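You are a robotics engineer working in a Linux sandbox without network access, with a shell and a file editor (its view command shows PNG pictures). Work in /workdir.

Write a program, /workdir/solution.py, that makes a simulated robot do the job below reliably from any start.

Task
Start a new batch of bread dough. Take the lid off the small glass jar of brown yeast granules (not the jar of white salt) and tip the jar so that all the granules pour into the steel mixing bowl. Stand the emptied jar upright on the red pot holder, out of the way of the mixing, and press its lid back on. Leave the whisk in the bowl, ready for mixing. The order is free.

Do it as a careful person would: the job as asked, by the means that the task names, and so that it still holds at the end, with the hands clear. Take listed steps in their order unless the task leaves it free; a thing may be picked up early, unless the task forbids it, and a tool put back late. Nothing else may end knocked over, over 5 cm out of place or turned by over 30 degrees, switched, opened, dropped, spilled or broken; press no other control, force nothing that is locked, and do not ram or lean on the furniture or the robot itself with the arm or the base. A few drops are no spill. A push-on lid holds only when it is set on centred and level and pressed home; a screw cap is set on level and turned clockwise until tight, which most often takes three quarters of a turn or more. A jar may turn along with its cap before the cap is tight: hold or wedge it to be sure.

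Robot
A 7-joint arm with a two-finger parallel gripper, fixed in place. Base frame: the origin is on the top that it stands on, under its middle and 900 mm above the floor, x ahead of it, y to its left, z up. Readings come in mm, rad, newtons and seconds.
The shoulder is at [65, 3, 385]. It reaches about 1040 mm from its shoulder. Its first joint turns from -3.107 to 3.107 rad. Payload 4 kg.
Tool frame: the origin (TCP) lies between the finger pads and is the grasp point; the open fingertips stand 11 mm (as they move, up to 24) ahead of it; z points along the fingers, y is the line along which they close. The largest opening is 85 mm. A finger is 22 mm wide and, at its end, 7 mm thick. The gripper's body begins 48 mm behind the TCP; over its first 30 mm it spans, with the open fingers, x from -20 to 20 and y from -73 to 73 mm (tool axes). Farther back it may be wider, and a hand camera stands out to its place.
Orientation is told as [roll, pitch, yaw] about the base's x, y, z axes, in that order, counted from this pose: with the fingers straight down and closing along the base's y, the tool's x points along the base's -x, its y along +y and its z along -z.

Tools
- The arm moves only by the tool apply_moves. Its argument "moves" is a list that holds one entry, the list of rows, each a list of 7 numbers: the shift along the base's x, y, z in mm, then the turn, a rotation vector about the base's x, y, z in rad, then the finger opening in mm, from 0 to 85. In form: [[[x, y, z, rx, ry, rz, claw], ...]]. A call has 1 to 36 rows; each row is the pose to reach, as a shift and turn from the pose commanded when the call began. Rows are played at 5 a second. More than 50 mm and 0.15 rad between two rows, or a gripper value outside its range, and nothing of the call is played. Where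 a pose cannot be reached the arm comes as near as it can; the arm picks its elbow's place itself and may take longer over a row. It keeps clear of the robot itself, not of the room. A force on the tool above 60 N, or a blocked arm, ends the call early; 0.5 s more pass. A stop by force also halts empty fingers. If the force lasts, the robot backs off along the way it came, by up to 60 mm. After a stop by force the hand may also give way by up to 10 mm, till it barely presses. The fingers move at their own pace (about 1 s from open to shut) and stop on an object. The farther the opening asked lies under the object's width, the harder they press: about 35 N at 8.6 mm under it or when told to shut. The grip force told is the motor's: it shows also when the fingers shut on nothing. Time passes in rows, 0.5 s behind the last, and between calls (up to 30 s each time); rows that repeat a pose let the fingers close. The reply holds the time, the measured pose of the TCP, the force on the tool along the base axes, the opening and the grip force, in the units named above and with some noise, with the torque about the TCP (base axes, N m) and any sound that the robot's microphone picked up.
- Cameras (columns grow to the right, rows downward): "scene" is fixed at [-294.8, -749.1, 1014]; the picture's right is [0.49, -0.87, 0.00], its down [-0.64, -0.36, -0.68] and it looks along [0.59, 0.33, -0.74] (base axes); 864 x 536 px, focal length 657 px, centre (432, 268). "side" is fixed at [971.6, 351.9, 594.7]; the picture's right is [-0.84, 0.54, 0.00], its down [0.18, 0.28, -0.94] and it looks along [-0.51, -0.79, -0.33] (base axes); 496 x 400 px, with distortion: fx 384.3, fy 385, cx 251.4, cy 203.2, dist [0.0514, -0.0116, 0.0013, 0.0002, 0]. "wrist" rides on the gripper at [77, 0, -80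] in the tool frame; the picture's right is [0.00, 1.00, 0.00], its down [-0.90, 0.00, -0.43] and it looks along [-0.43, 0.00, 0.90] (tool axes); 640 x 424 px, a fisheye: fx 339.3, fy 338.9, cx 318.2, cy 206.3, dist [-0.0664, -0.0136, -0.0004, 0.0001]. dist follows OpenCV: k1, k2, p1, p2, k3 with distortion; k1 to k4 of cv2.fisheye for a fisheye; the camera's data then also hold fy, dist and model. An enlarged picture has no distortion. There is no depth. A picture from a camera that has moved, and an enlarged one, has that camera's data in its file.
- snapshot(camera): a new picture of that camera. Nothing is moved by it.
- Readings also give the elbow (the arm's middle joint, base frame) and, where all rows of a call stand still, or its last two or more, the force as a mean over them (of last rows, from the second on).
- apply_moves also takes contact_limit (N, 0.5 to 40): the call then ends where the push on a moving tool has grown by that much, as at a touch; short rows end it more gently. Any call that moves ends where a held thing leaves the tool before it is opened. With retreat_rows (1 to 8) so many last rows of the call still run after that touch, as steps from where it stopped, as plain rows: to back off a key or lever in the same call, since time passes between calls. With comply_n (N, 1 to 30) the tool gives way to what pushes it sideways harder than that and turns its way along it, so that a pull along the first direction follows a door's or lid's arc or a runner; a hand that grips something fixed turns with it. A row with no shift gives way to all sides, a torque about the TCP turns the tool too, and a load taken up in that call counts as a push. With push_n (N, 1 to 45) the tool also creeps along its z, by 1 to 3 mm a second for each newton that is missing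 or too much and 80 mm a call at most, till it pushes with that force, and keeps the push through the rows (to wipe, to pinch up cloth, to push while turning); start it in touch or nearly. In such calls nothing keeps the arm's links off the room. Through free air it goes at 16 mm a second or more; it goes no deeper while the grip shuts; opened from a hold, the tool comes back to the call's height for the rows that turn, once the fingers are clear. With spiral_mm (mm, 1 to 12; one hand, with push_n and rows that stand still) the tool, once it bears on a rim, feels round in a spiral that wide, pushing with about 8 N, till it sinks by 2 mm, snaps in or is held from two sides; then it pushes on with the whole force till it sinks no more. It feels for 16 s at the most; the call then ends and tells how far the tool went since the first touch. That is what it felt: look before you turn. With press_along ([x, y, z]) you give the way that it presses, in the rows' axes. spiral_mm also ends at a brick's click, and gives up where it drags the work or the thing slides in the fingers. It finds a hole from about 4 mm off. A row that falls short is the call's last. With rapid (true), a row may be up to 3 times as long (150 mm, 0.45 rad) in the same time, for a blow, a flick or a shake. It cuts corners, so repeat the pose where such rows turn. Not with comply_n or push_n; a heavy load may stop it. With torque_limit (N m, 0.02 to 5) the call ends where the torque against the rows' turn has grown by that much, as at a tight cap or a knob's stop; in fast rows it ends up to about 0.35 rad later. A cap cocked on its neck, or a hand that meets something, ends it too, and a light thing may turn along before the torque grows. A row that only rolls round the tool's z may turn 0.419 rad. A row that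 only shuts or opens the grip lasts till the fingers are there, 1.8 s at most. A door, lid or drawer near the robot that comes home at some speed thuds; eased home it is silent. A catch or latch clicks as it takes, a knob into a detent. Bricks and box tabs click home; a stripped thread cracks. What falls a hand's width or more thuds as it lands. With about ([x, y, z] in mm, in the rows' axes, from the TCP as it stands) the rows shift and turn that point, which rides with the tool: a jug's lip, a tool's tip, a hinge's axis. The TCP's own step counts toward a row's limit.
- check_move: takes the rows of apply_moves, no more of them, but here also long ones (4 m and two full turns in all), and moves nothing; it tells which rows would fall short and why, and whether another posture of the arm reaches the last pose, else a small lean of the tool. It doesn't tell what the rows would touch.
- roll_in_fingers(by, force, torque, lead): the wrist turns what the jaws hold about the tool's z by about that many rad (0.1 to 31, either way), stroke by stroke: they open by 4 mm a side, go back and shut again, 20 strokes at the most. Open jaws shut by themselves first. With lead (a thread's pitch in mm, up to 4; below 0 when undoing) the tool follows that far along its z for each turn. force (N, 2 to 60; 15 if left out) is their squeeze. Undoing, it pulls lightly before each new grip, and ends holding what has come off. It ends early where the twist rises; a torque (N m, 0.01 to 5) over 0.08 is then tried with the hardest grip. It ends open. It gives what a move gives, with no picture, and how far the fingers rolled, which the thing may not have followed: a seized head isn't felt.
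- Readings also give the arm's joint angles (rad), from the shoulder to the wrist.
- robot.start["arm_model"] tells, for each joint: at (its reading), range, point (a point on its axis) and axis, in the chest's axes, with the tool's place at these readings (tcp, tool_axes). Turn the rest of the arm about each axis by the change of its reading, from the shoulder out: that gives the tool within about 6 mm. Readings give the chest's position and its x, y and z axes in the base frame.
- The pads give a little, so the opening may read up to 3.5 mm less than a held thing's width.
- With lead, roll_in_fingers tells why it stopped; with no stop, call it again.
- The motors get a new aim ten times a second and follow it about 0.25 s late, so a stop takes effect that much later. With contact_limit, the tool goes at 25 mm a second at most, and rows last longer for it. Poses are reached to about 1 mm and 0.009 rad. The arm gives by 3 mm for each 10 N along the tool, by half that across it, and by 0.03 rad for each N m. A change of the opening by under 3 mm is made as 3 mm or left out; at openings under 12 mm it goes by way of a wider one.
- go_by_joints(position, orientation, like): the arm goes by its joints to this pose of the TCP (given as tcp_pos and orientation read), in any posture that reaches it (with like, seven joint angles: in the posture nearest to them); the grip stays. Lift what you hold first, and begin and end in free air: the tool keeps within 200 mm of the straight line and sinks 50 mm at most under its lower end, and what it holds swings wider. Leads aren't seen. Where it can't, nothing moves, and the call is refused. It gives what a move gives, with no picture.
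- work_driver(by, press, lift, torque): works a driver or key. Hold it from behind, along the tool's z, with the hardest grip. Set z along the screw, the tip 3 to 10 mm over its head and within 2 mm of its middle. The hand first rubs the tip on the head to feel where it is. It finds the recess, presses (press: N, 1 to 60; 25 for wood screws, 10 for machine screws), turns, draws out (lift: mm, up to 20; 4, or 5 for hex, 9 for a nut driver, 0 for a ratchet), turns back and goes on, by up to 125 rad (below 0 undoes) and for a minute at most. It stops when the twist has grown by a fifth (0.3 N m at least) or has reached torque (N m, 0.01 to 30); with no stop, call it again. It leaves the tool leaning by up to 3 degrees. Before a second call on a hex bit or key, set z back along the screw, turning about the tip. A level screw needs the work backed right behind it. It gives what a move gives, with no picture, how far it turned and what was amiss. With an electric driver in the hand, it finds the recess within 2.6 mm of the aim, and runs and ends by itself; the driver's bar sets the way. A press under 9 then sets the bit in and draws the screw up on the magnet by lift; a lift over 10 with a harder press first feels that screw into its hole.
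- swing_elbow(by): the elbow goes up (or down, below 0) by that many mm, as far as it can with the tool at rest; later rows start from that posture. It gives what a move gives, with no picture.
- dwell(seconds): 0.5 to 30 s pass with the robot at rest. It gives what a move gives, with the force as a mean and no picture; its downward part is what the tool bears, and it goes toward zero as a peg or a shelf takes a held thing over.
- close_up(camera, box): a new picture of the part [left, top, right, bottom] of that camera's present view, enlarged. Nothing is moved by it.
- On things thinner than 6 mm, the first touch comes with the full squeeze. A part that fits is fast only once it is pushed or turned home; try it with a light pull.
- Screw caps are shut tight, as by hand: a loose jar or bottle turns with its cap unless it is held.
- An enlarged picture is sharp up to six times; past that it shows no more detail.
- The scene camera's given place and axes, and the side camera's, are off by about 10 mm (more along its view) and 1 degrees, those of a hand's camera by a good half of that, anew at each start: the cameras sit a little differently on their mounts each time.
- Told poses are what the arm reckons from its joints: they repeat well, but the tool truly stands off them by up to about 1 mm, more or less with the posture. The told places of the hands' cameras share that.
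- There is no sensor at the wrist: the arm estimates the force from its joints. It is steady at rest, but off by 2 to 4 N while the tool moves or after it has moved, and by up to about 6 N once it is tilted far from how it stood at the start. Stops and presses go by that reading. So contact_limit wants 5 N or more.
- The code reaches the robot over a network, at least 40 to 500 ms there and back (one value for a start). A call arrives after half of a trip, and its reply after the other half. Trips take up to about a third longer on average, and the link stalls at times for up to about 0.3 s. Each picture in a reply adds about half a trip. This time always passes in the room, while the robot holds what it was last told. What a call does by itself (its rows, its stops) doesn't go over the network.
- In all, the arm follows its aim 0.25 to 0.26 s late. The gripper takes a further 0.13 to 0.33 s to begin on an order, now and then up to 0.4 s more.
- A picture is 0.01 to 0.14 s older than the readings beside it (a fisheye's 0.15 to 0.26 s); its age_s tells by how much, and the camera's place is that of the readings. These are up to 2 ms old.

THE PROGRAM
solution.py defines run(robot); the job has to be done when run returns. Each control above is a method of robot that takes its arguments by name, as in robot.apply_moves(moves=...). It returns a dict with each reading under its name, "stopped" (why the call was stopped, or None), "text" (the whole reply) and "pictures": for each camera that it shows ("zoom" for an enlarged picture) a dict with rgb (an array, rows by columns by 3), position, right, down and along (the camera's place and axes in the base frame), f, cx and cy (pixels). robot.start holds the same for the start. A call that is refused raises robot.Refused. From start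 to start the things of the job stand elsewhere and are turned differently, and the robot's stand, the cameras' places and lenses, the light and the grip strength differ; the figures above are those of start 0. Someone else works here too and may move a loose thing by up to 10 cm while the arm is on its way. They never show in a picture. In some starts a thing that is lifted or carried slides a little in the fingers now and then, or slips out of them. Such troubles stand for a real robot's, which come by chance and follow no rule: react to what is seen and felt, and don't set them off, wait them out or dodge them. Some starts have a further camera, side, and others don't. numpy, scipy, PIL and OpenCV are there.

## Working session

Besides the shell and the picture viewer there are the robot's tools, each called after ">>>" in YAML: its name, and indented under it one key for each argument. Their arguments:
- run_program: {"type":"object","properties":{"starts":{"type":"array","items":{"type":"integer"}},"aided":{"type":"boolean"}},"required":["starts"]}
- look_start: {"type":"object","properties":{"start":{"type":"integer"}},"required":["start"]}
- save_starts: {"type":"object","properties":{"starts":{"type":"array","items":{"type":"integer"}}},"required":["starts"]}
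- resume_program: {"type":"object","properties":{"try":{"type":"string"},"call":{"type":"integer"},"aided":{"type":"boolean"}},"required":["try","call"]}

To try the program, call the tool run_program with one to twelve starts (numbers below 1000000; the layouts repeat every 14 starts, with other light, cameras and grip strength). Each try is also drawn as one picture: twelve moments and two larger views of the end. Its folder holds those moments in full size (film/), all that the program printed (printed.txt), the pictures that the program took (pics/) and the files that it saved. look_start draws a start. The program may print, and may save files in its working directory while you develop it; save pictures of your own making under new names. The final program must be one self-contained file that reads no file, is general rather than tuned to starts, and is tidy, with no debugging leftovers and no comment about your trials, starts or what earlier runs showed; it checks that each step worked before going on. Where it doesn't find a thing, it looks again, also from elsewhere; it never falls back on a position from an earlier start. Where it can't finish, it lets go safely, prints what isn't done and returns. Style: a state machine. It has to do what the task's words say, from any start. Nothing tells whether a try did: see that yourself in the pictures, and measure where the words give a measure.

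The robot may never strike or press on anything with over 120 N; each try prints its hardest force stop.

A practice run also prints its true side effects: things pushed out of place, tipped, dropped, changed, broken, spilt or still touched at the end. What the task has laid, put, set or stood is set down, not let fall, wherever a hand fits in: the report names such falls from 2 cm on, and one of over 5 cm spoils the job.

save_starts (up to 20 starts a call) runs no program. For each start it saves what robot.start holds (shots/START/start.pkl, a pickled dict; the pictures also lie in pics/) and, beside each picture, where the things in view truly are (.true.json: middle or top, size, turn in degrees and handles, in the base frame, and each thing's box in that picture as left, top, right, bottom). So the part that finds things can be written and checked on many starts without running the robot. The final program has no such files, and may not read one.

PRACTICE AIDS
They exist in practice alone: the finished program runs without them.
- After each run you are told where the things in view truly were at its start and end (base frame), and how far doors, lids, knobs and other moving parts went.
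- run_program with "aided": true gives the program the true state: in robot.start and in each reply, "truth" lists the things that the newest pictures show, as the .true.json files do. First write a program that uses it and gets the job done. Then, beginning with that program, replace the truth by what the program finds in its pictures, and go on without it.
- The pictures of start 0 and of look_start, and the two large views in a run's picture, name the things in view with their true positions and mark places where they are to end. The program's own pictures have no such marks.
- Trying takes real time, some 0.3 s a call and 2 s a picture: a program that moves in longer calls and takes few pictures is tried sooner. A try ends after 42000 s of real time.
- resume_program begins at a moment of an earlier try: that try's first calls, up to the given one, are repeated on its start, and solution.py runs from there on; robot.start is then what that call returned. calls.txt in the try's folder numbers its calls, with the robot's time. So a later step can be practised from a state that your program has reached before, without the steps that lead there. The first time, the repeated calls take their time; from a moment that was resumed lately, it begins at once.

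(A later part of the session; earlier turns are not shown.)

View /tmp/sc0.png

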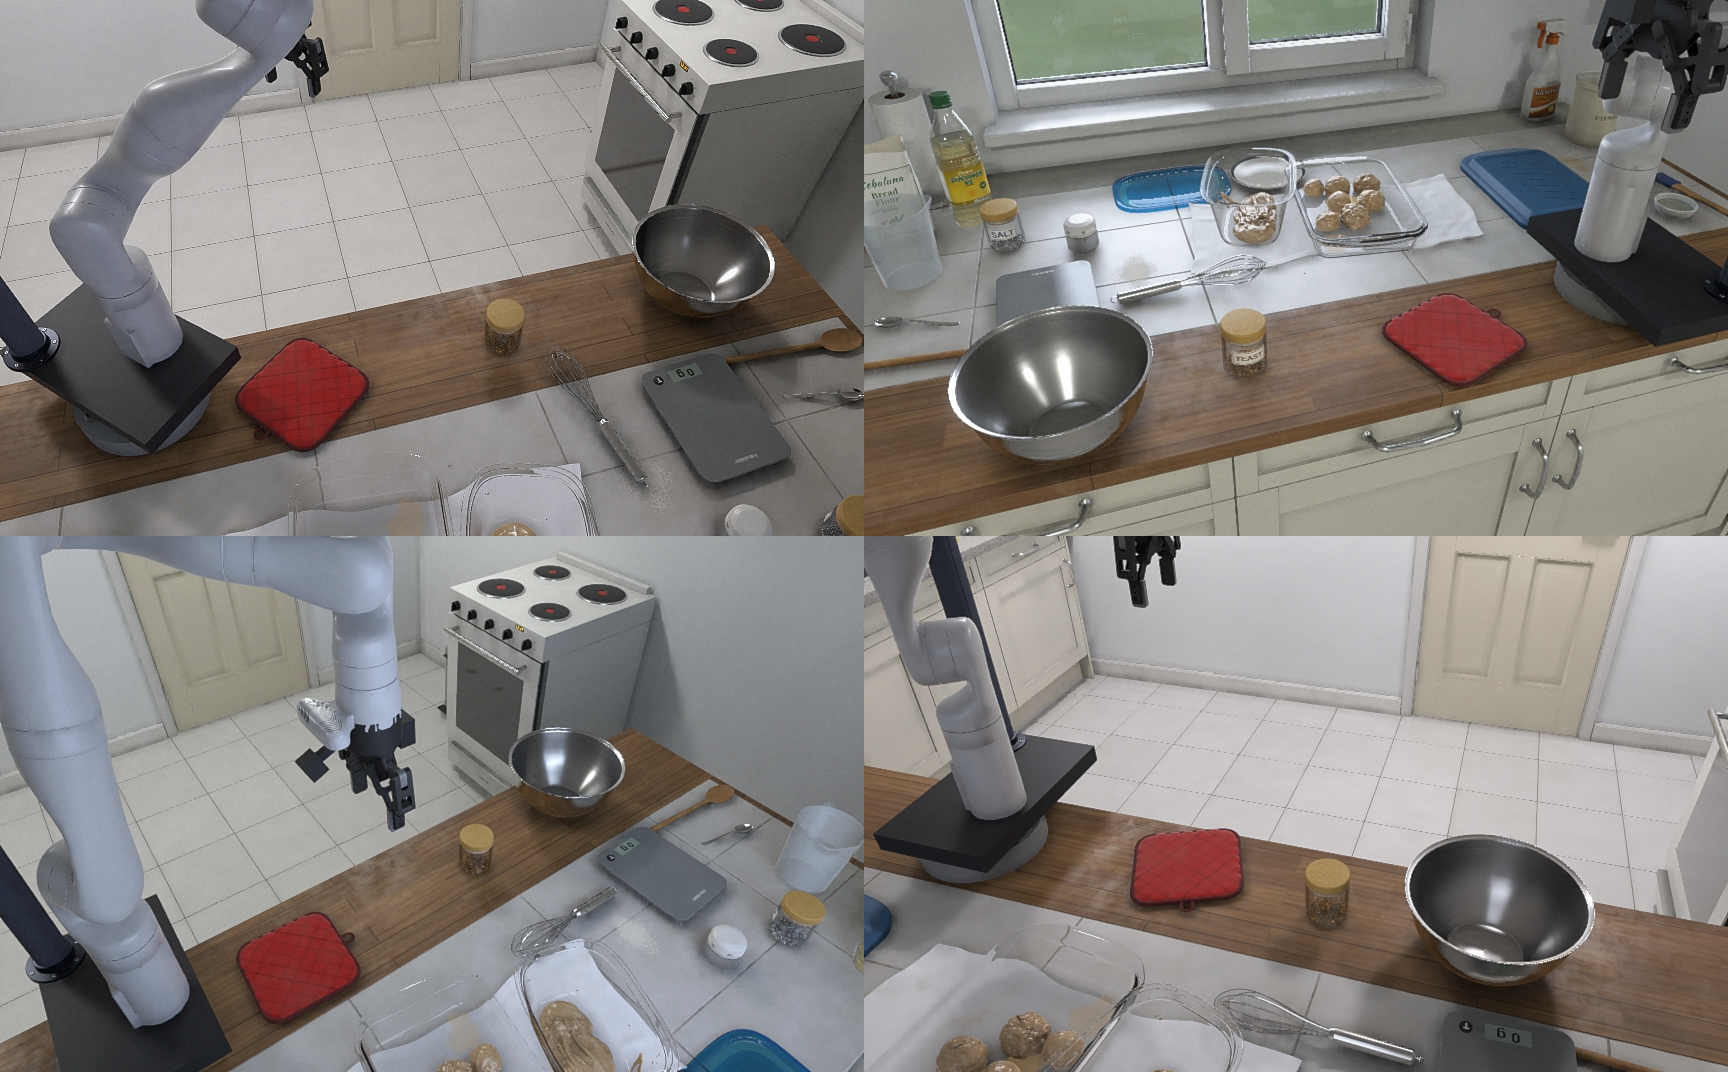

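View /tmp/sc4.png

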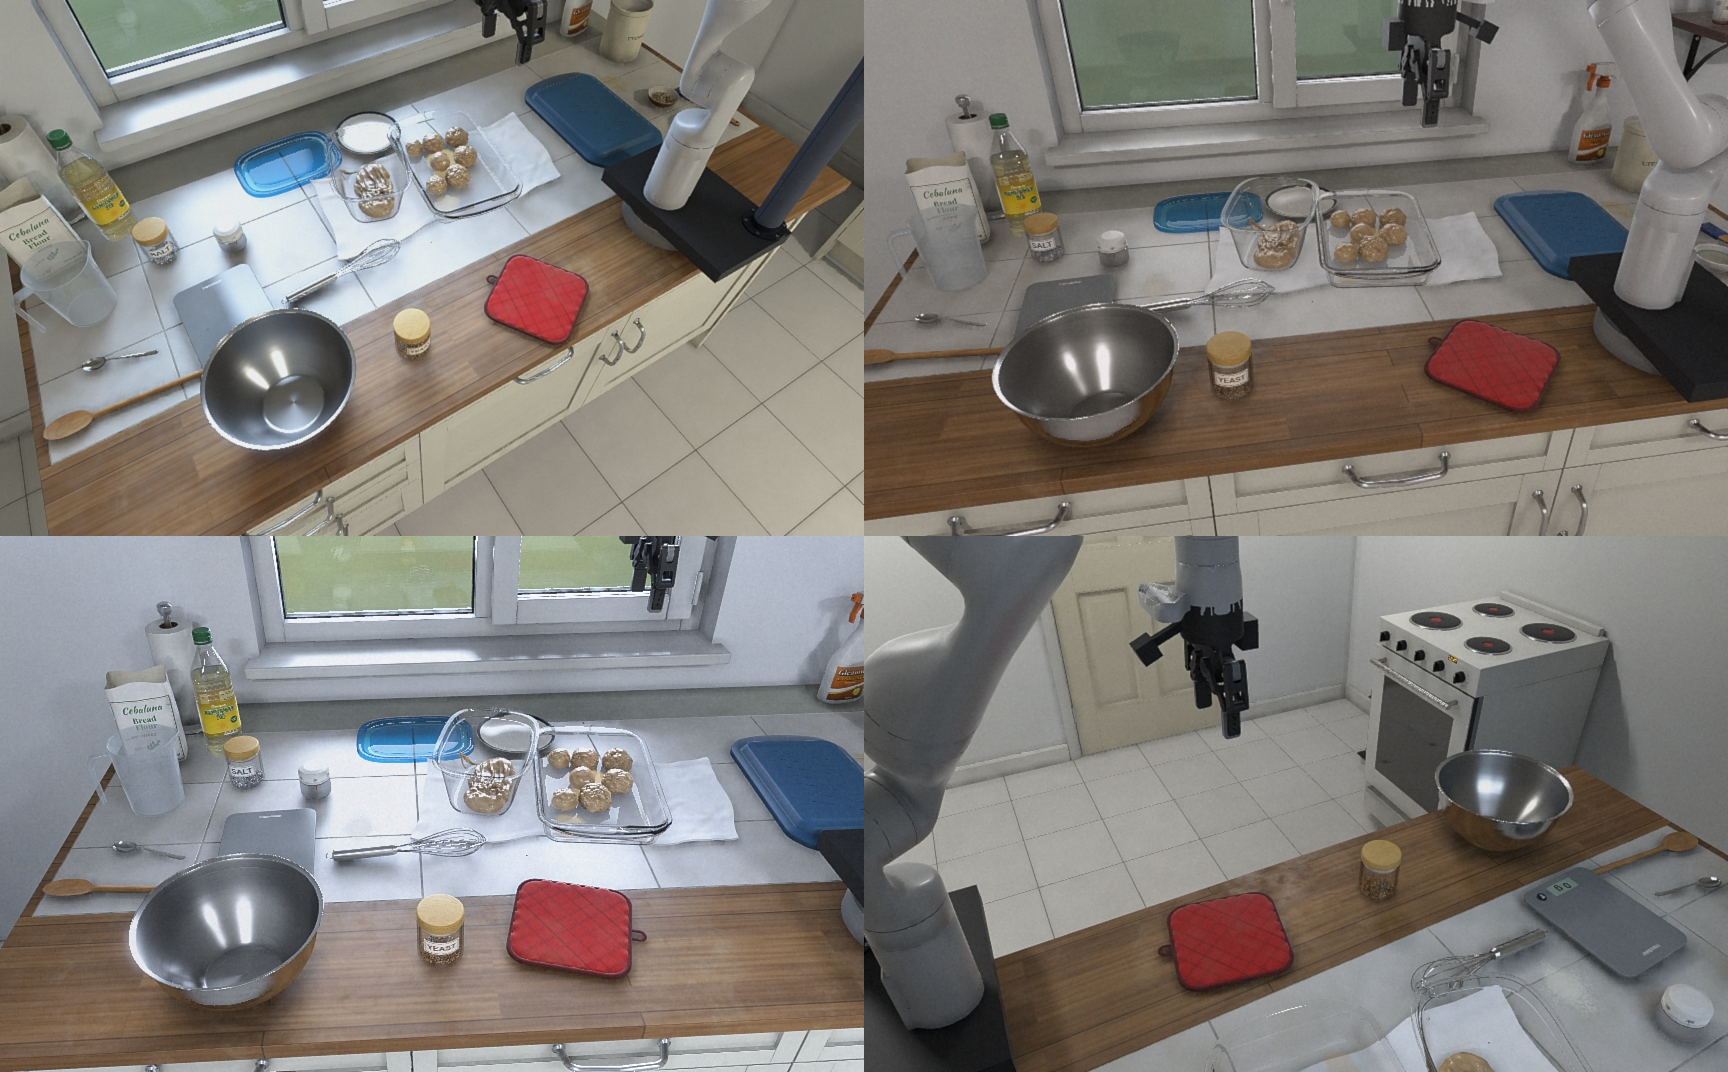

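View /tmp/sc8.png

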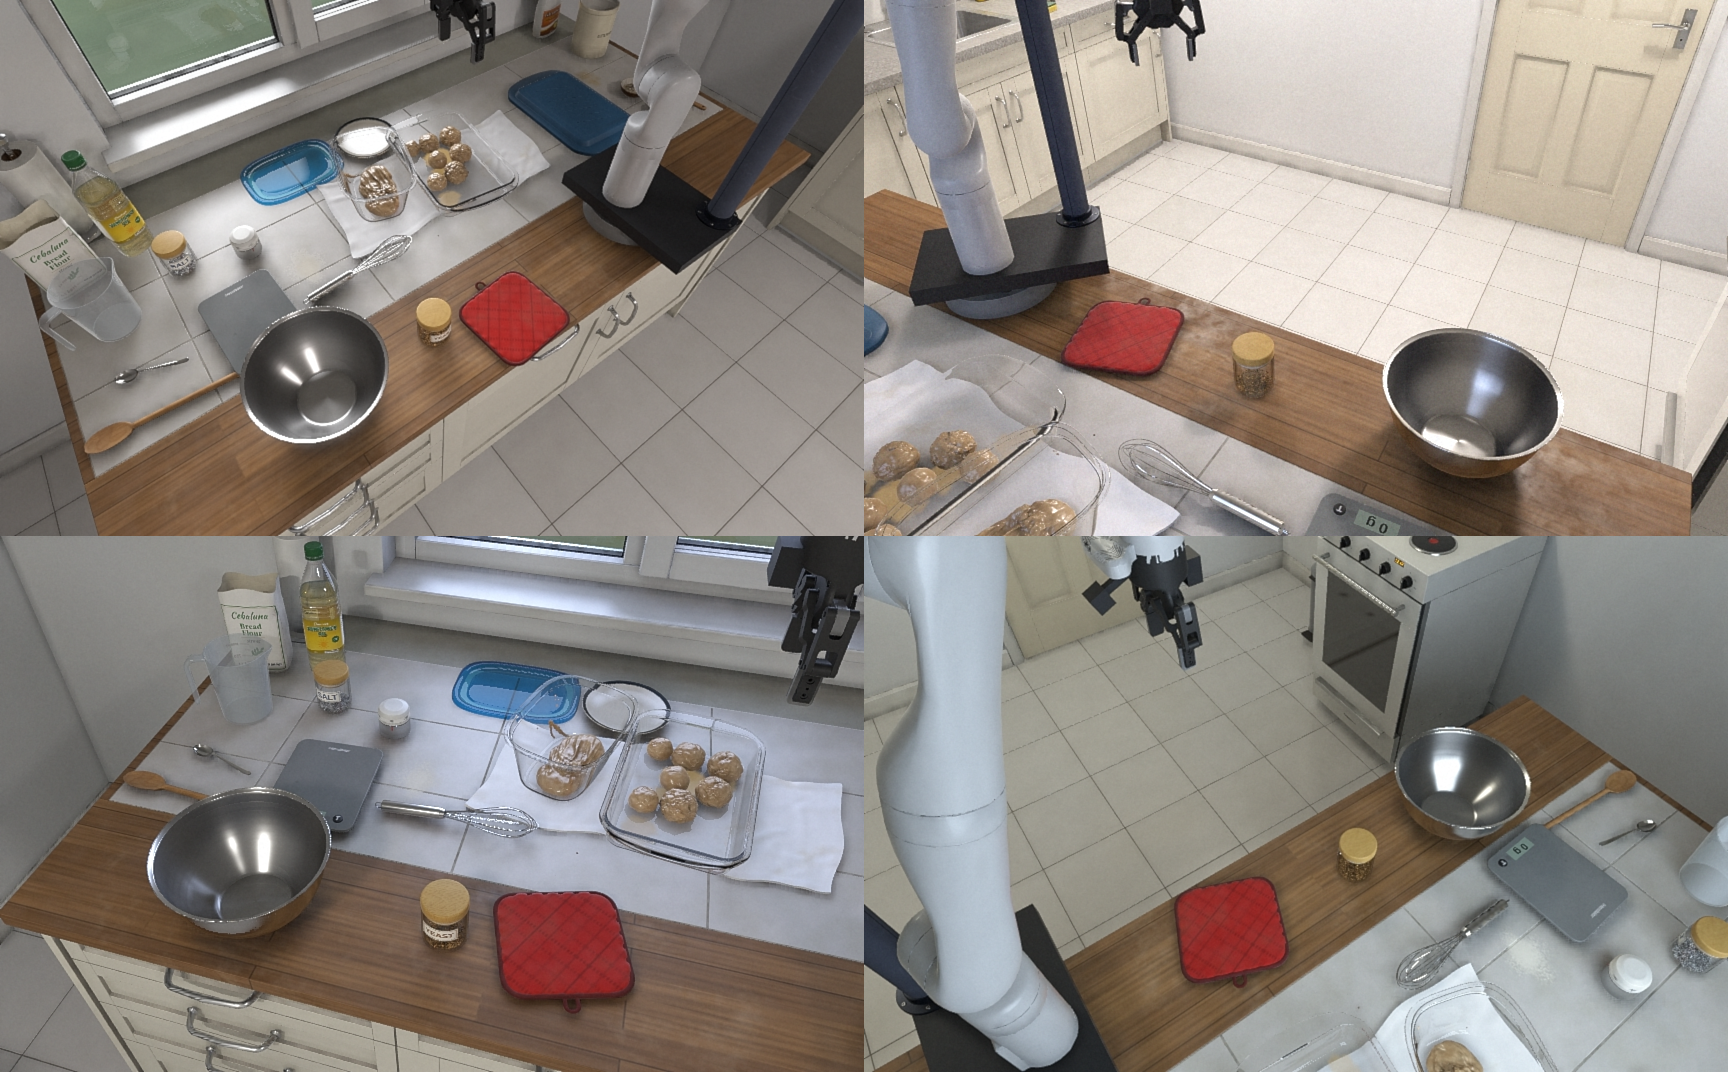

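View /tmp/sc12.png

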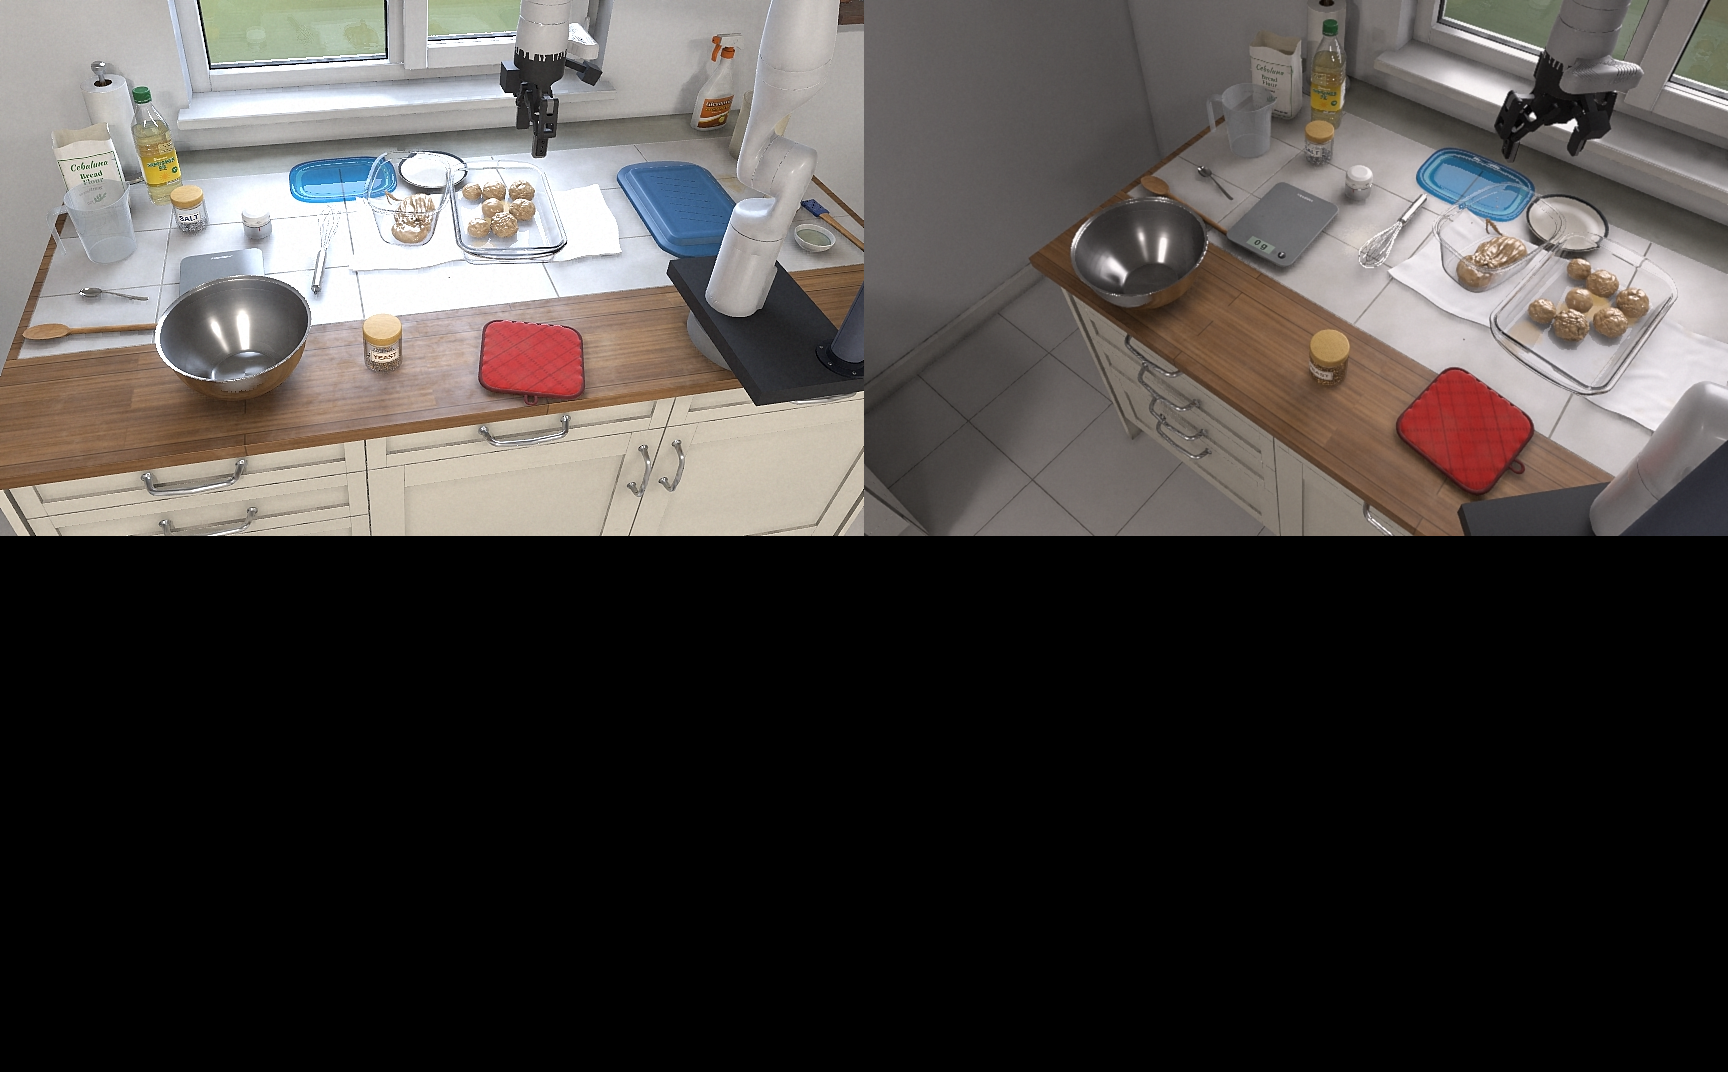

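```bash
mkdir -p /workdir/dev; cd /workdir; cat > dev/kin0.py <<'E'
import pickle, numpy as np
from scipy.spatial.transform import Rotation as Rot
np.set_printoptions(precision=3,suppress=True,linewidth=160)
def fk(m,q):
    R=np.eye(3);t=np.zeros(3);pts=[];ax=[]
    for a,p,q0,qi in zip(m['axis'],m['point'],m['at'],q):
        a=np.array(a);a=a/np.linalg.norm(a);p=np.array(p)
        pts.append(R@p+t);ax.append(R@a)
        Ri=Rot.from_rotvec(a*(qi-q0)).as_matrix()
        t=t+R@(p-Ri@p);R=R@Ri
    return R@np.array(m['tcp'])+t,R@np.array(m['tool_axes']).T,np.array(pts),np.array(ax)
for s in [0,4,9]:
    d=pickle.load(open(f'shots/{s}/start.pkl','rb'));m=d['arm_model']
    p,R,pts,ax=fk(m,np.zeros(7))
    print(p+d['chest position'],'\n',R,'\n',np.hstack([pts+d['chest position'],ax]),m['range'])
E
python3 dev/kin0.py
```

```text
[  60.209    1.366 1429.408] 
 [[-1.  0.  0.]
 [-0. -1. -0.]
 [ 0. -0.  1.]] 
 [[  60.1      0.1    256.5      0.       0.       1.   ]
 [  60.102   -5.32   384.8      0.       1.       0.   ]
 [  60.151  -11.69   595.216   -0.       0.      -1.   ]
 [  60.147   -5.355  805.585    0.       1.       0.   ]
 [  60.193    1.025 1013.975   -0.       0.      -1.   ]
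 [  60.181    1.198 1119.908   -0.       1.       0.   ]
 [  60.196    1.353 1287.408   -0.       0.      -1.   ]] [[-3.05433, 3.05433], [-2.19911, 2.19911], [-3.05433, 3.05433], [0.03491, 2.53073], [-3.05433, 3.05433], [-2.04204, 2.04204], [-3.05433, 3.05433]]
[  60.289    1.31  1429.598] 
 [[-1. -0.  0.]
 [ 0. -1.  0.]
 [ 0.  0.  1.]] 
 [[  60.1      0.     256.6      0.       0.       1.   ]
 [  60.135   -5.376  384.9      0.       1.       0.   ]
 [  60.114  -11.703  595.335   -0.      -0.      -1.   ]
 [  60.141   -5.411  805.681    0.       1.      -0.   ]
 [  60.134    1.05  1014.106   -0.       0.      -1.   ]
 [  60.138    1.21  1120.098    0.       1.      -0.   ]
 [  60.23     1.335 1287.598   -0.      -0.      -1.   ]] [[-3.05433, 3.05433], [-2.19911, 2.19911], [-3.05433, 3.05433], [0.03491, 2.53073], [-3.05433, 3.05433], [-2.04204, 2.04204], [-3.05433, 3.05433]]
[  60.042    1.174 1429.643] 
 [[-1.  0. -0.]
 [-0. -1. -0.]
 [-0. -0.  1.]] 
 [[  60.2      0.     256.7      0.       0.       1.   ]
 [  60.249   -5.403  385.      -0.       1.       0.   ]
 [  60.184  -11.766  595.439    0.      -0.      -1.   ]
 [  60.146   -5.419  805.753   -0.       1.      -0.   ]
 [  60.062    0.983 1014.172    0.       0.      -1.   ]
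 [  60.076    1.16  1120.143   -0.       1.       0.   ]
 [  60.089    1.282 1287.643    0.       0.      -1.   ]] [[-3.05433, 3.05433], [-2.19911, 2.19911], [-3.05433, 3.05433], [0.03491, 2.53073], [-3.05433, 3.05433], [-2.04204, 2.04204], [-3.05433, 3.05433]]
```

>>> look_start:
  start: 7

```text
t: 0.0
tcp_pos: [460.1, 4.5, 420.8]
orientation: [0.0, -0.002, 0.0]
contact_force: [0.0, 0.0, 0.0]
ft_torque: [0.0, 0.0, 0.0]
opening: 85.1
gripper_force: 0.0
joint angles: [2.211, -0.709, 1.466, 1.587, 0.705, 1.625, 2.41]
elbow: [229.0, -209.0, 709.2]
chest position: [-0.1, 0.1, 384.7]
chest axes: [[1.0, 0.0, 0.0], [0.0, 1.0, 0.0], [0.0, 0.0, 1.0]]
pictures: runs/002_start7/pics/000_scene.png, runs/002_start7/pics/000_wrist.png, runs/002_start7/pics/000_side.png
```

View /workdir/runs/002_start7/pics/000_wrist.png

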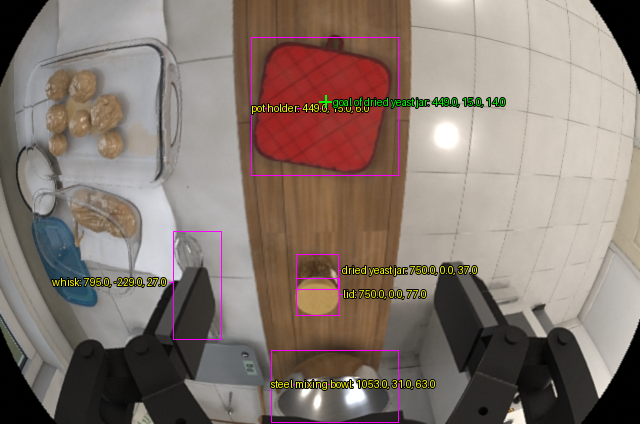

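View /workdir/runs/002_start7/pics/000_side.png

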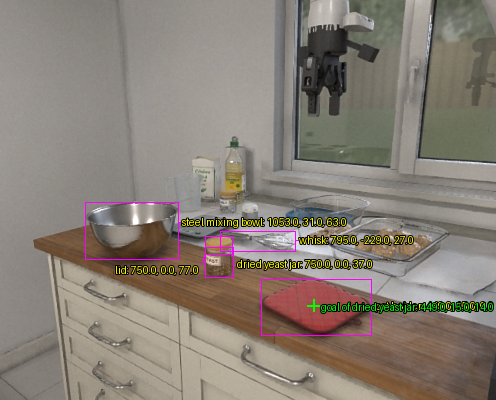

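```bash
cd /workdir; cat > dev/lib0.py <<'E'
import numpy as np, cv2, pickle
from scipy.spatial.transform import Rotation as Rot
np.set_printoptions(precision=2,suppress=True,linewidth=160)
R0=np.diag([-1.,1.,-1.])
def rz(a): return Rot.from_rotvec([0,0,a]).as_matrix()
def rv(v): return Rot.from_rotvec(v).as_matrix()
def rlog(R): return Rot.from_matrix(R).as_rotvec()
def toR(o): return Rot.from_euler('xyz',o).as_matrix()@R0
def toO(R): return Rot.from_matrix(R@R0.T).as_euler('xyz').tolist()
def hand(az,tilt,roll=0.):
    "fingers tilted from straight down toward azimuth az, camera on top"
    return rz(az)@rv([0,-tilt,0])@np.diag([1.,-1.,-1.])@rz(roll)
class Arm:
    def __init__(s,robot):
        s.r=robot; s.last=robot.start; s.grip=85.; s.p=np.array(s.last['tcp_pos'],float); s.R=toR(s.last['orientation'])
    def pose(s): return np.array(s.last['tcp_pos'],float),toR(s.last['orientation'])
    def show(s,tag=''):
        l=s.last; print(tag,'t',l['t'],'p',l['tcp_pos'],'o',l['orientation'],'F',l['contact_force'],'T',l['ft_torque'],'open',l['opening'],l['gripper_force'],'q',l['joint angles'],'STOP' if l['stopped'] else '',l['stopped'] or '')
    def move(s,p=None,R=None,grip=None,step=40.,turn=0.13,hold=0,tag='',**kw):
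        p=s.p if p is None else np.array(p,float); R=s.R if R is None else R
        if grip is not None: s.grip=grip
        while True:
            d=p-s.p; w=rlog(R@s.R.T)
            n=max(1,int(np.ceil(max(np.linalg.norm(d)/step,np.linalg.norm(w)/turn))))
            k=min(n,36-hold)
            rows=[list(d*i/n)+list(w*i/n)+[s.grip] for i in range(1,k+1)]
            rows+= [rows[-1]]*hold
            s.last=s.r.apply_moves(moves=[[[float(x) for x in r] for r in rows]],**kw)
            s.show(tag)
            if s.last['stopped']:
                print(s.last['text']); s.p,s.R=s.pose(); return False
            s.p=s.p+d*k/n; s.R=rv(w*k/n)@s.R
            if k==n: return True
    def joints(s,p,R,like=None):
        kw={} if like is None else dict(like=[float(x) for x in like])
        s.last=s.r.go_by_joints(position=[float(x) for x in p],orientation=toO(R),**kw); s.p=np.array(p,float); s.R=R; s.show('joints')
E
cat > solution.py <<'E'
import sys,os,time
sys.path.insert(0,'/workdir/dev')
print(os.getcwd(), os.path.exists('/workdir/dev/lib0.py'))
from lib0 import *
def run(robot):
    a=Arm(robot)
    T={t['name']:t for t in robot.start['truth']}
    print(T.keys())
    j=np.array(T['dried yeast jar']['centre']); j[2]=0
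    az=np.arctan2(j[1],j[0]-60)
    a.joints(j+[-60,0,300],hand(az,0),like=[az,0.7,0,1.2,0,1.2,0])
    print(a.last['text'])
    r=robot.snapshot(camera='wrist'); print(r.keys(), r['text'])
    a.move(j+[0,0,150])
    print(a.last.keys(), a.last['pictures'].keys())
    r=robot.close_up(camera='wrist',box=[220,120,420,320]); print({k:v for k,v in r['pictures']['zoom'].items() if k!='rgb'},r['pictures']['zoom']['rgb'].shape)
    b=[t for t in robot.start['truth'] if t['name']=='dried yeast jar'][0]
    a.move(j+[0,0,91],step=15)
    a.move(grip=55,hold=3)
    a.move(j+[0,0,95],step=1,hold=3)
    print(a.last['text'])
    a.move(j+[0,0,130],step=3,hold=3)
    print(a.last['text'])
    print(robot.snapshot(camera='side')['truth'])
    robot.close_up(camera='side',box=[180,150,320,290])
    robot.snapshot(camera='wrist')
E
```

```text
(no output)
```

>>> run_program:
  starts: [4]
  aided: true

```text
start 4: the program ran to its end; ended at 20 s after 11 calls; force stops 0; side effects: yeast jar/cap is still touched; picture: runs/003_start4/film.png
truly, at the start (base frame, mm): dried yeast jar middle [700.0, 0.0, 37.0], turned 180.0 degrees; steel mixing bowl middle [950.0, -10.0, 63.0], turned 180.0 degrees; pot holder middle [423.0, 21.0, 6.0], turned -147.0 degrees; whisk middle [745.0, -230.0, 27.0], turned 180.0 degrees
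truly, at the end (base frame, mm): dried yeast jar middle [700.0, 0.0, 76.0], turned 180.0 degrees; steel mixing bowl middle [950.0, -10.0, 63.0], turned 180.0 degrees; pot holder middle [423.0, 21.0, 6.0], turned -147.0 degrees; whisk middle [745.0, -230.0, 27.0], turned 180.0 degrees; lid middle [700.0, 0.0, 116.0], turned 180.0 degrees; middle bench cupboard drawer middle [450.0, -100.0, -121.0], slid to 0.0 (shut 0.0, open 475.0); kitchen scale middle [995.0, -250.0, 9.0], turned -177.0 degrees; plastic dough tub middle [583.0, -418.0, 63.0], turned 72.0 degrees; top left bench unit drawer middle [1050.0, -100.0, -121.0], slid to 0.0 (shut 0.0, open 475.0)
truly, parts that move: kitchen scale tare button slides from 0 (shut) to 2 (open) mm: -0 at the start, -0 to -0 on the way, -0 at the end; middle bench cupboard drawer slides from 0 (shut) to 475 (open) mm: 0 at the start, 0 to 0 on the way, 0 at the end; top left bench unit drawer slides from 0 (shut) to 475 (open) mm: 0 at the start, 0 to 0 on the way, 0 at the end
g: 69.9
gripper_force: 36.8
joint angles: [0.0, 1.103, 0.003, 1.04, 0.0, 0.998, -0.003]
elbow: [436.1, -4.9, 574.1]
joints allow a turn about the tool's z of: [3.491, -3.491]
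chest position: [0.1, -0.0, 384.9]
chest axes: [[1.0, 0.0, -0.0001], [0.0, 1.0, 0.0], [0.0001, 0.0, 1.0]]
 t 19.9 p [699.9, 0.1, 129.9] o [0.003, 0.0, 3.138] F [-0.1, -0.3, -3.8] T [-0.06, 0.01, -0.09] open 69.9 37.1 q [0.0, 1.052, 0.003, 1.028, 0.0, 1.061, -0.003]  
t: 19.9
tcp_pos: [699.9, 0.1, 129.9]
orientation: [0.003, 0.0, 3.138]
contact_force: [-0.1, -0.3, -3.8]
mean force: [0.09, -0.27, -3.93]
ft_torque: [-0.06, 0.01, -0.09]
opening: 69.9
gripper_force: 37.1
joint angles: [0.0, 1.052, 0.003, 1.028, 0.0, 1.061, -0.003]
elbow: [425.9, -5.0, 592.9]
joints allow a turn about the tool's z of: [3.491, -3.491]
chest position: [0.1, -0.0, 384.9]
chest axes: [[1.0, 0.0, -0.0001], [0.0, 1.0, 0.0], [0.0001, 0.0, 1.0]]
[{'name': 'dried yeast jar', 'centre': [700.0, 0.0, 76.0], 'size': [70.0, 70.0, 74.0], 'yaw': 180.0, 'tilt': 0, 'foot_top_z': [39.0, 113.0]}, {'name': 'steel mixing bowl', 'centre': [950.0, -10.0, 63.0], 'size': [260.0, 256.0, 125.0], 'yaw': 180.0, 'tilt': 0, 'foot_top_z': [0.0, 125.0]}, {'name': 'pot holder', 'centre': [423.0, 21.0, 6.0], 'size': [182.0, 201.0, 12.0], 'yaw': -147.0, 'tilt': 0, 'foot_top_z': [0.0, 12.0]}, {'name': 'whisk', 'centre': [745.0, -230.0, 27.0], 'size': [289.0, 56.0, 53.0], 'yaw': 180.0, 'tilt': 0, 'foot_top_z': [0.0, 53.0], 'handles': [[825.0, -228.0, 14.0]]}, {'name': 'lid', 'centre': [700.0, 0.0, 116.0], 'size': [70.0, 70.0, 25.0], 'yaw': 180.0, 'tilt': 0, 'foot_top_z': [103.0, 129.0]}, {'name': 'kitchen scale tare button', 'centre': [936.0, -167.0, 19.0], 'handles': [[936.0, -167.0, 21.0]], 'moves': 'slides', 'axis': [0.0, 0.0, -1.0], 'now': -0.0, 'shut_open': [0.0, 2.0]}, {'name': 'middle bench cupboard drawer', 'centre': [450.0, -100.0, -121.0], 'handles': [[450.0, 147.0, -103.0]], 'moves': 'slides', 'axis': [0.0, 1.0, 0.0], 'now':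 0.0, 'shut_open': [0.0, 475.0]}, {'name': 'kitchen scale', 'centre': [995.0, -250.0, 9.0], 'size': [170.0, 220.0, 18.0], 'yaw': -177.0, 'tilt': 0, 'foot_top_z': [0.0, 18.0]}, {'name': 'plastic dough tub', 'centre': [583.0, -418.0, 63.0], 'size': [259.0, 189.0, 115.0], 'yaw': 72.0, 'tilt': 0, 'foot_top_z': [4.0, 121.0]}, {'name': 'top left bench unit drawer', 'centre': [1050.0, -100.0, -121.0], 'handles': [[1050.0, 147.0, -103.0]], 'moves': 'slides', 'axis': [0.0, 1.0, 0.0], 'now': 0.0, 'shut_open': [0.0, 475.0]}]
```

```bash
cd /workdir; head -c 4500 runs/003_start4/printed.txt; ls runs/003_start4 runs/003_start4/pics; cat runs/003_start4/calls.txt | cut -c1-200
```

```text
/workdir/runs/003_start4 True
dict_keys(['dried yeast jar', 'steel mixing bowl', 'pot holder', 'whisk'])
joints t 8.3 p [640.5, 0.5, 300.3] o [0.003, 0.0, 3.138] F [1.0, -1.6, 0.2] T [0.17, 0.17, 0.03] open 85.3 0.1 q [-0.002, 0.726, -0.003, 1.134, 0.005, 1.281, -0.005]  
t: 8.3
tcp_pos: [640.5, 0.5, 300.3]
orientation: [0.003, 0.0, 3.138]
contact_force: [1.0, -1.6, 0.2]
ft_torque: [0.17, 0.17, 0.03]
opening: 85.3
gripper_force: 0.1
joint angles: [-0.002, 0.726, -0.003, 1.134, 0.005, 1.281, -0.005]
elbow: [338.9, -5.9, 700.0]
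chest position: [0.1, -0.0, 384.9]
chest axes: [[1.0, 0.0, 0.0], [0.0, 1.0, 0.0], [0.0, 0.0, 1.0]]
dict_keys(['stopped', 'text', 'taken', 'truth', 'pictures']) taken
 t 10.4 p [700.2, 0.4, 149.2] o [0.003, -0.002, 3.138] F [0.8, 0.8, -0.1] T [-0.27, 0.13, -0.08] open 85.3 0.1 q [0.002, 1.03, 0.003, 1.014, 0.0, 1.1, -0.003]  
dict_keys(['stopped', 'text', 't', 'tcp_pos', 'orientation', 'contact_force', 'ft_torque', 'opening', 'gripper_force', 'joint angles', 'elbow', "joints allow a turn about the tool's z of", 'chest position', 'chest axes', 'truth', 'pictures']) dict_keys([])
{'position': array([776.7,   0.9, 229.2]), 'right': array([-0., -1.,  0.]), 'down': array([-0.9 ,  0.  ,  0.43]), 'along': array([-0.43, -0.  , -0.9 ]), 'f': 996.2, 'cx': 313.6, 'cy': 272.9, 'age_s': 0.215} (640, 640, 3)
 t 11.9 p [700.4, 0.1, 91.1] o [0.003, 0.0, 3.138] F [1.4, 0.6, 0.2] T [-0.1, 0.25, 0.05] open 85.3 0.1 q [0.0, 1.11, 0.003, 1.038, 0.0, 0.993, -0.003]  
 t 14.3 p [700.0, 0.0, 91.0] o [0.003, 0.0, 3.138] F [1.9, 0.4, 0.5] T [-0.07, 0.35, 0.04] open 69.9 36.7 q [0.0, 1.108, 0.003, 1.04, 0.0, 0.993, -0.002]  
 t 16.3 p [699.7, 0.0, 94.5] o [0.003, 0.0, 3.138] F [1.2, -0.4, -3.3] T [0.06, 0.21, 0.03] open 69.9 36.8 q [0.0, 1.103, 0.003, 1.04, 0.0, 0.998, -0.003]  
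t: 16.3
tcp_pos: [699.7, 0.0, 94.5]
orientation: [0.003, 0.0, 3.138]
contact_force: [1.2, -0.4, -3.3]
mean force: [1.04, -0.4, -3.35]
ft_torque: [0.06, 0.21, 0.03]
opening: 69.9
gripper_force: 36.8
joint angles: [0.0, 1.103, 0.003, 1.04, 0.0, 0.998, -0.003]
elbow: [436.1, -4.9, 574.1]
joints allow a turn about the tool's z of: [3.491, -3.491]
chest position: [0.1, -0.0, 384.9]
chest axes: [[1.0, 0.0, -0.0001], [0.0, 1.0, 0.0], [0.0001, 0.0, 1.0]]
 t 19.9 p [699.9, 0.1, 129.9] o [0.003, 0.0, 3.138] F [-0.1, -0.3, -3.8] T [-0.06, 0.01, -0.09] open 69.9 37.1 q [0.0, 1.052, 0.003, 1.028, 0.0, 1.061, -0.003]  
t: 19.9
tcp_pos: [699.9, 0.1, 129.9]
orientation: [0.003, 0.0, 3.138]
contact_force: [-0.1, -0.3, -3.8]
mean force: [0.09, -0.27, -3.93]
ft_torque: [-0.06, 0.01, -0.09]
opening: 69.9
gripper_force: 37.1
joint angles: [0.0, 1.052, 0.003, 1.028, 0.0, 1.061, -0.003]
elbow: [425.9, -5.0, 592.9]
joints allow a turn about the tool's z of: [3.491, -3.491]
chest position: [0.1, -0.0, 384.9]
chest axes: [[1.0, 0.0, -0.0001], [0.0, 1.0, 0.0], [0.0001, 0.0, 1.0]]
[{'name': 'dried yeast jar', 'centre': [700.0, 0.0, 76.0], 'size': [70.0, 70.0, 74.0], 'yaw': 180.0, 'tilt': 0, 'foot_top_z': [39.0, 113.0]}, {'name': 'steel mixing bowl', 'centre': [950.0, -10.0, 63.0], 'size': [260.0, 256.0, 125.0], 'yaw': 180.0, 'tilt': 0, 'foot_top_z': [0.0, 125.0]}, {'name': 'pot holder', 'centre': [423.0, 21.0, 6.0], 'size': [182.0, 201.0, 12.0], 'yaw': -147.0, 'tilt': 0, 'foot_top_z': [0.0, 12.0]}, {'name': 'whisk', 'centre': [745.0, -230.0, 27.0], 'size': [289.0, 56.0, 53.0], 'yaw': 180.0, 'tilt': 0, 'foot_top_z': [0.0, 53.0], 'handles': [[825.0, -228.0, 14.0]]}, {'name': 'lid', 'centre': [700.0, 0.0, 116.0], 'size': [70.0, 70.0, 25.0], 'yaw': 180.0, 'tilt': 0, 'foot_top_z': [103.0, 129.0]}, {'name':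 'kitchen scale tare button', 'centre': [936.0, -167.0, 19.0], 'handles': [[936.0, -167.0, 21.0]], 'moves': 'slides', 'axis': [0.0, 0.0, -1.0], 'now': -0.0, 'shut_open': [0.0, 2.0]}, {'name': 'middle bench cupboard drawer', 'centre': [450.0, -100.0, -121.0], 'handles': [[450.0, 147.0, -103.0]], 'moves': 'slides', 'axis': [0.0, 1.0, 0.0], 'now': 0.0, 'shut_open': [0.0, 475.0]}, {'name': 'kitchen scale', 'centre': [995.0, -250.0, 9.0], 'size': [170.0, 220.0, 18.0], 'yaw': -177.0, 'tilt': 0, 'foot_top_z': [0.0, 18.0]}, {'name': 'plastic dough tub', 'centre': [583.0, -418.0, 63.0], 'size': [259.0, 189.0, 115.0], 'yaw': 72.0, 'tilt': 0, 'foot_top_z': [4.0, 121.0]}, {'name': 'top left bench unit drawer', 'centre': [1050.0, -100.0, -121.0], 'handles': [[1050.0, 147.0, -103.0]], 'moves': 'slides', 'axis': [0.0, 1.0, 0.0], 'now': 0.0, 'shut_open': [0.0, 475.0]}]
runs/003_start4:
calls.txt
film
film.png
pics
printed.txt
solution.py

runs/003_start4/pics:
000_scene.json
000_scene.png
000_side.json
000_side.png
000_wrist.json
000_wrist.png
003_wrist.json
003_wrist.png
005_zoom.json
005_zoom.png
012_side.json
012_side.png
013_zoom.json
013_zoom.png
014_wrist.json
014_wrist.png
1 8.3 s go_by_joints
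2 8.6 s snapshot
3 10.4 s apply_moves
4 10.4 s close_up
5 11.9 s apply_moves
6 14.3 s apply_moves
7 16.3 s apply_moves
8 19.9 s apply_moves
9 20.0 s snapshot
10 20.2 s close_up
11 20.3 s snapshot
```

View /workdir/runs/003_start4/film.png

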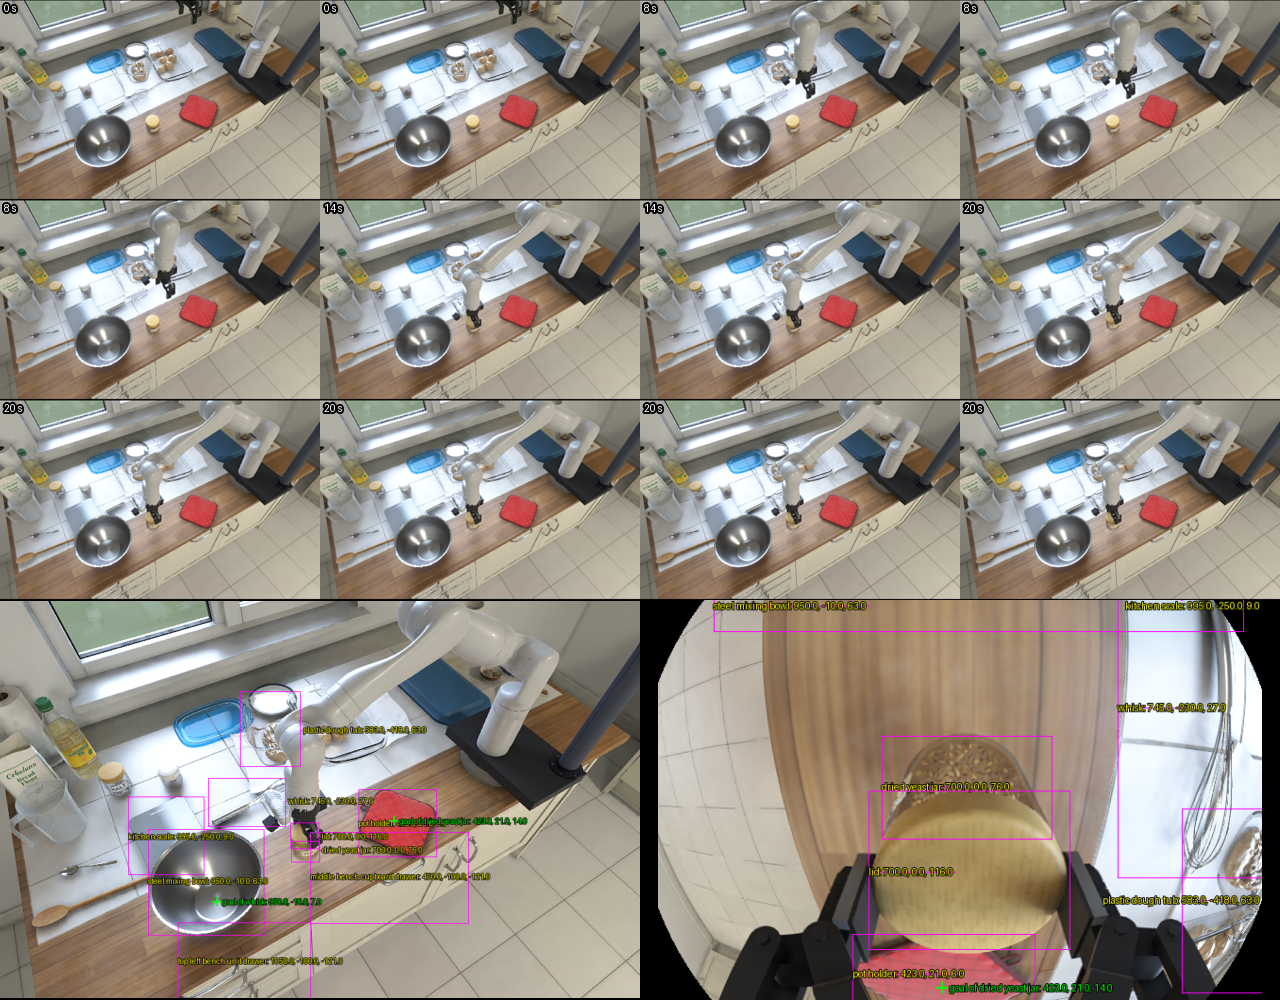

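```bash
cd /workdir; cat > dev/mont.py <<'E'
import sys,cv2,numpy as np
# mont.py out cols height files...
out,cols,h=sys.argv[1],int(sys.argv[2]),int(sys.argv[3])
ims=[]
for f in sys.argv[4:]:
    im=cv2.imread(f); s=h/im.shape[0]; im=cv2.resize(im,None,fx=s,fy=s,interpolation=cv2.INTER_AREA if s<1 else cv2.INTER_CUBIC)
    cv2.putText(im,'/'.join(f.replace('/pics','').split('/')[-2:])[:-4],(3,13),0,0.45,(0,255,0),1); ims.append(im)
rows=[ims[i:i+cols] for i in range(0,len(ims),cols)]
rows=[np.hstack(r) for r in rows]; W=max(r.shape[1] for r in rows)
cv2.imwrite(out,np.vstack([np.pad(r,((0,0),(0,W-r.shape[1]),(0,0))) for r in rows]))
E
python3 dev/mont.py /tmp/m.png 2 640 runs/003_start4/pics/{005_zoom,013_zoom}.png
```

```text
(no output)
```

View /tmp/m.png

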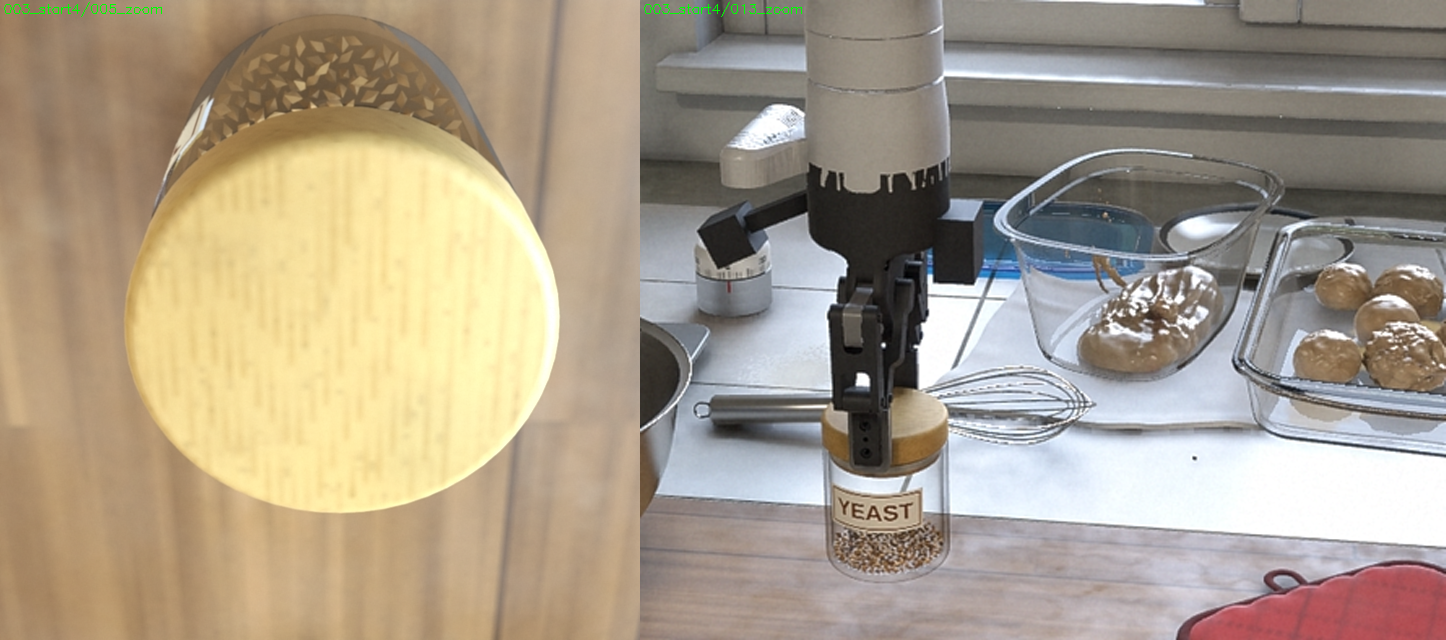

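```bash
cd /workdir; cat >> dev/lib0.py <<'E'
def truth(robot,cam='scene',names=('dried yeast jar','lid','whisk'),r=None):
    r=r or robot.snapshot(camera=cam)
    T={t['name']:t for t in r['truth']}
    print('   TRUTH',[(n,T[n]['centre'],T[n].get('yaw'),T[n].get('tilt')) for n in names if n in T])
    return T
def box_of(pic,p,half):
    d=np.array(p)-pic['position']; z=d@pic['along']; u=pic['cx']+pic['f']*(d@pic['right'])/z; v=pic['cy']+pic['f']*(d@pic['down'])/z
    h=half*pic['f']/z
    return [int(u-h),int(v-h),int(u+h),int(v+h)]
E
cat > solution.py <<'E'
import sys,os,time
sys.path.insert(0,'/workdir/dev')
from lib0 import *
def run(robot):
    a=Arm(robot)
    T={t['name']:t for t in robot.start['truth']}
    j=np.array(T['dried yeast jar']['centre']); j[2]=0
    az=np.arctan2(j[1],j[0]-60)
    a.joints(j+[-60,0,300],hand(az,0),like=[az,0.7,0,1.2,0,1.2,0])
    a.move(j+[0,0,150])
    a.move(j+[0,0,98],step=15)
    a.move(grip=55,hold=3)
    robot.close_up(camera='side',box=box_of(robot.start['pictures']['side'],j+[0,0,70],70))
    a.move(j+[0,0,101],step=1,hold=3)
    a.move(j+[0,0,130],step=3,hold=3)
    truth(robot,'side')
    robot.close_up(camera='side',box=box_of(robot.start['pictures']['side'],j+[0,0,70],70))
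    robot.snapshot(camera='wrist')
E
```

```text
(no output)
```

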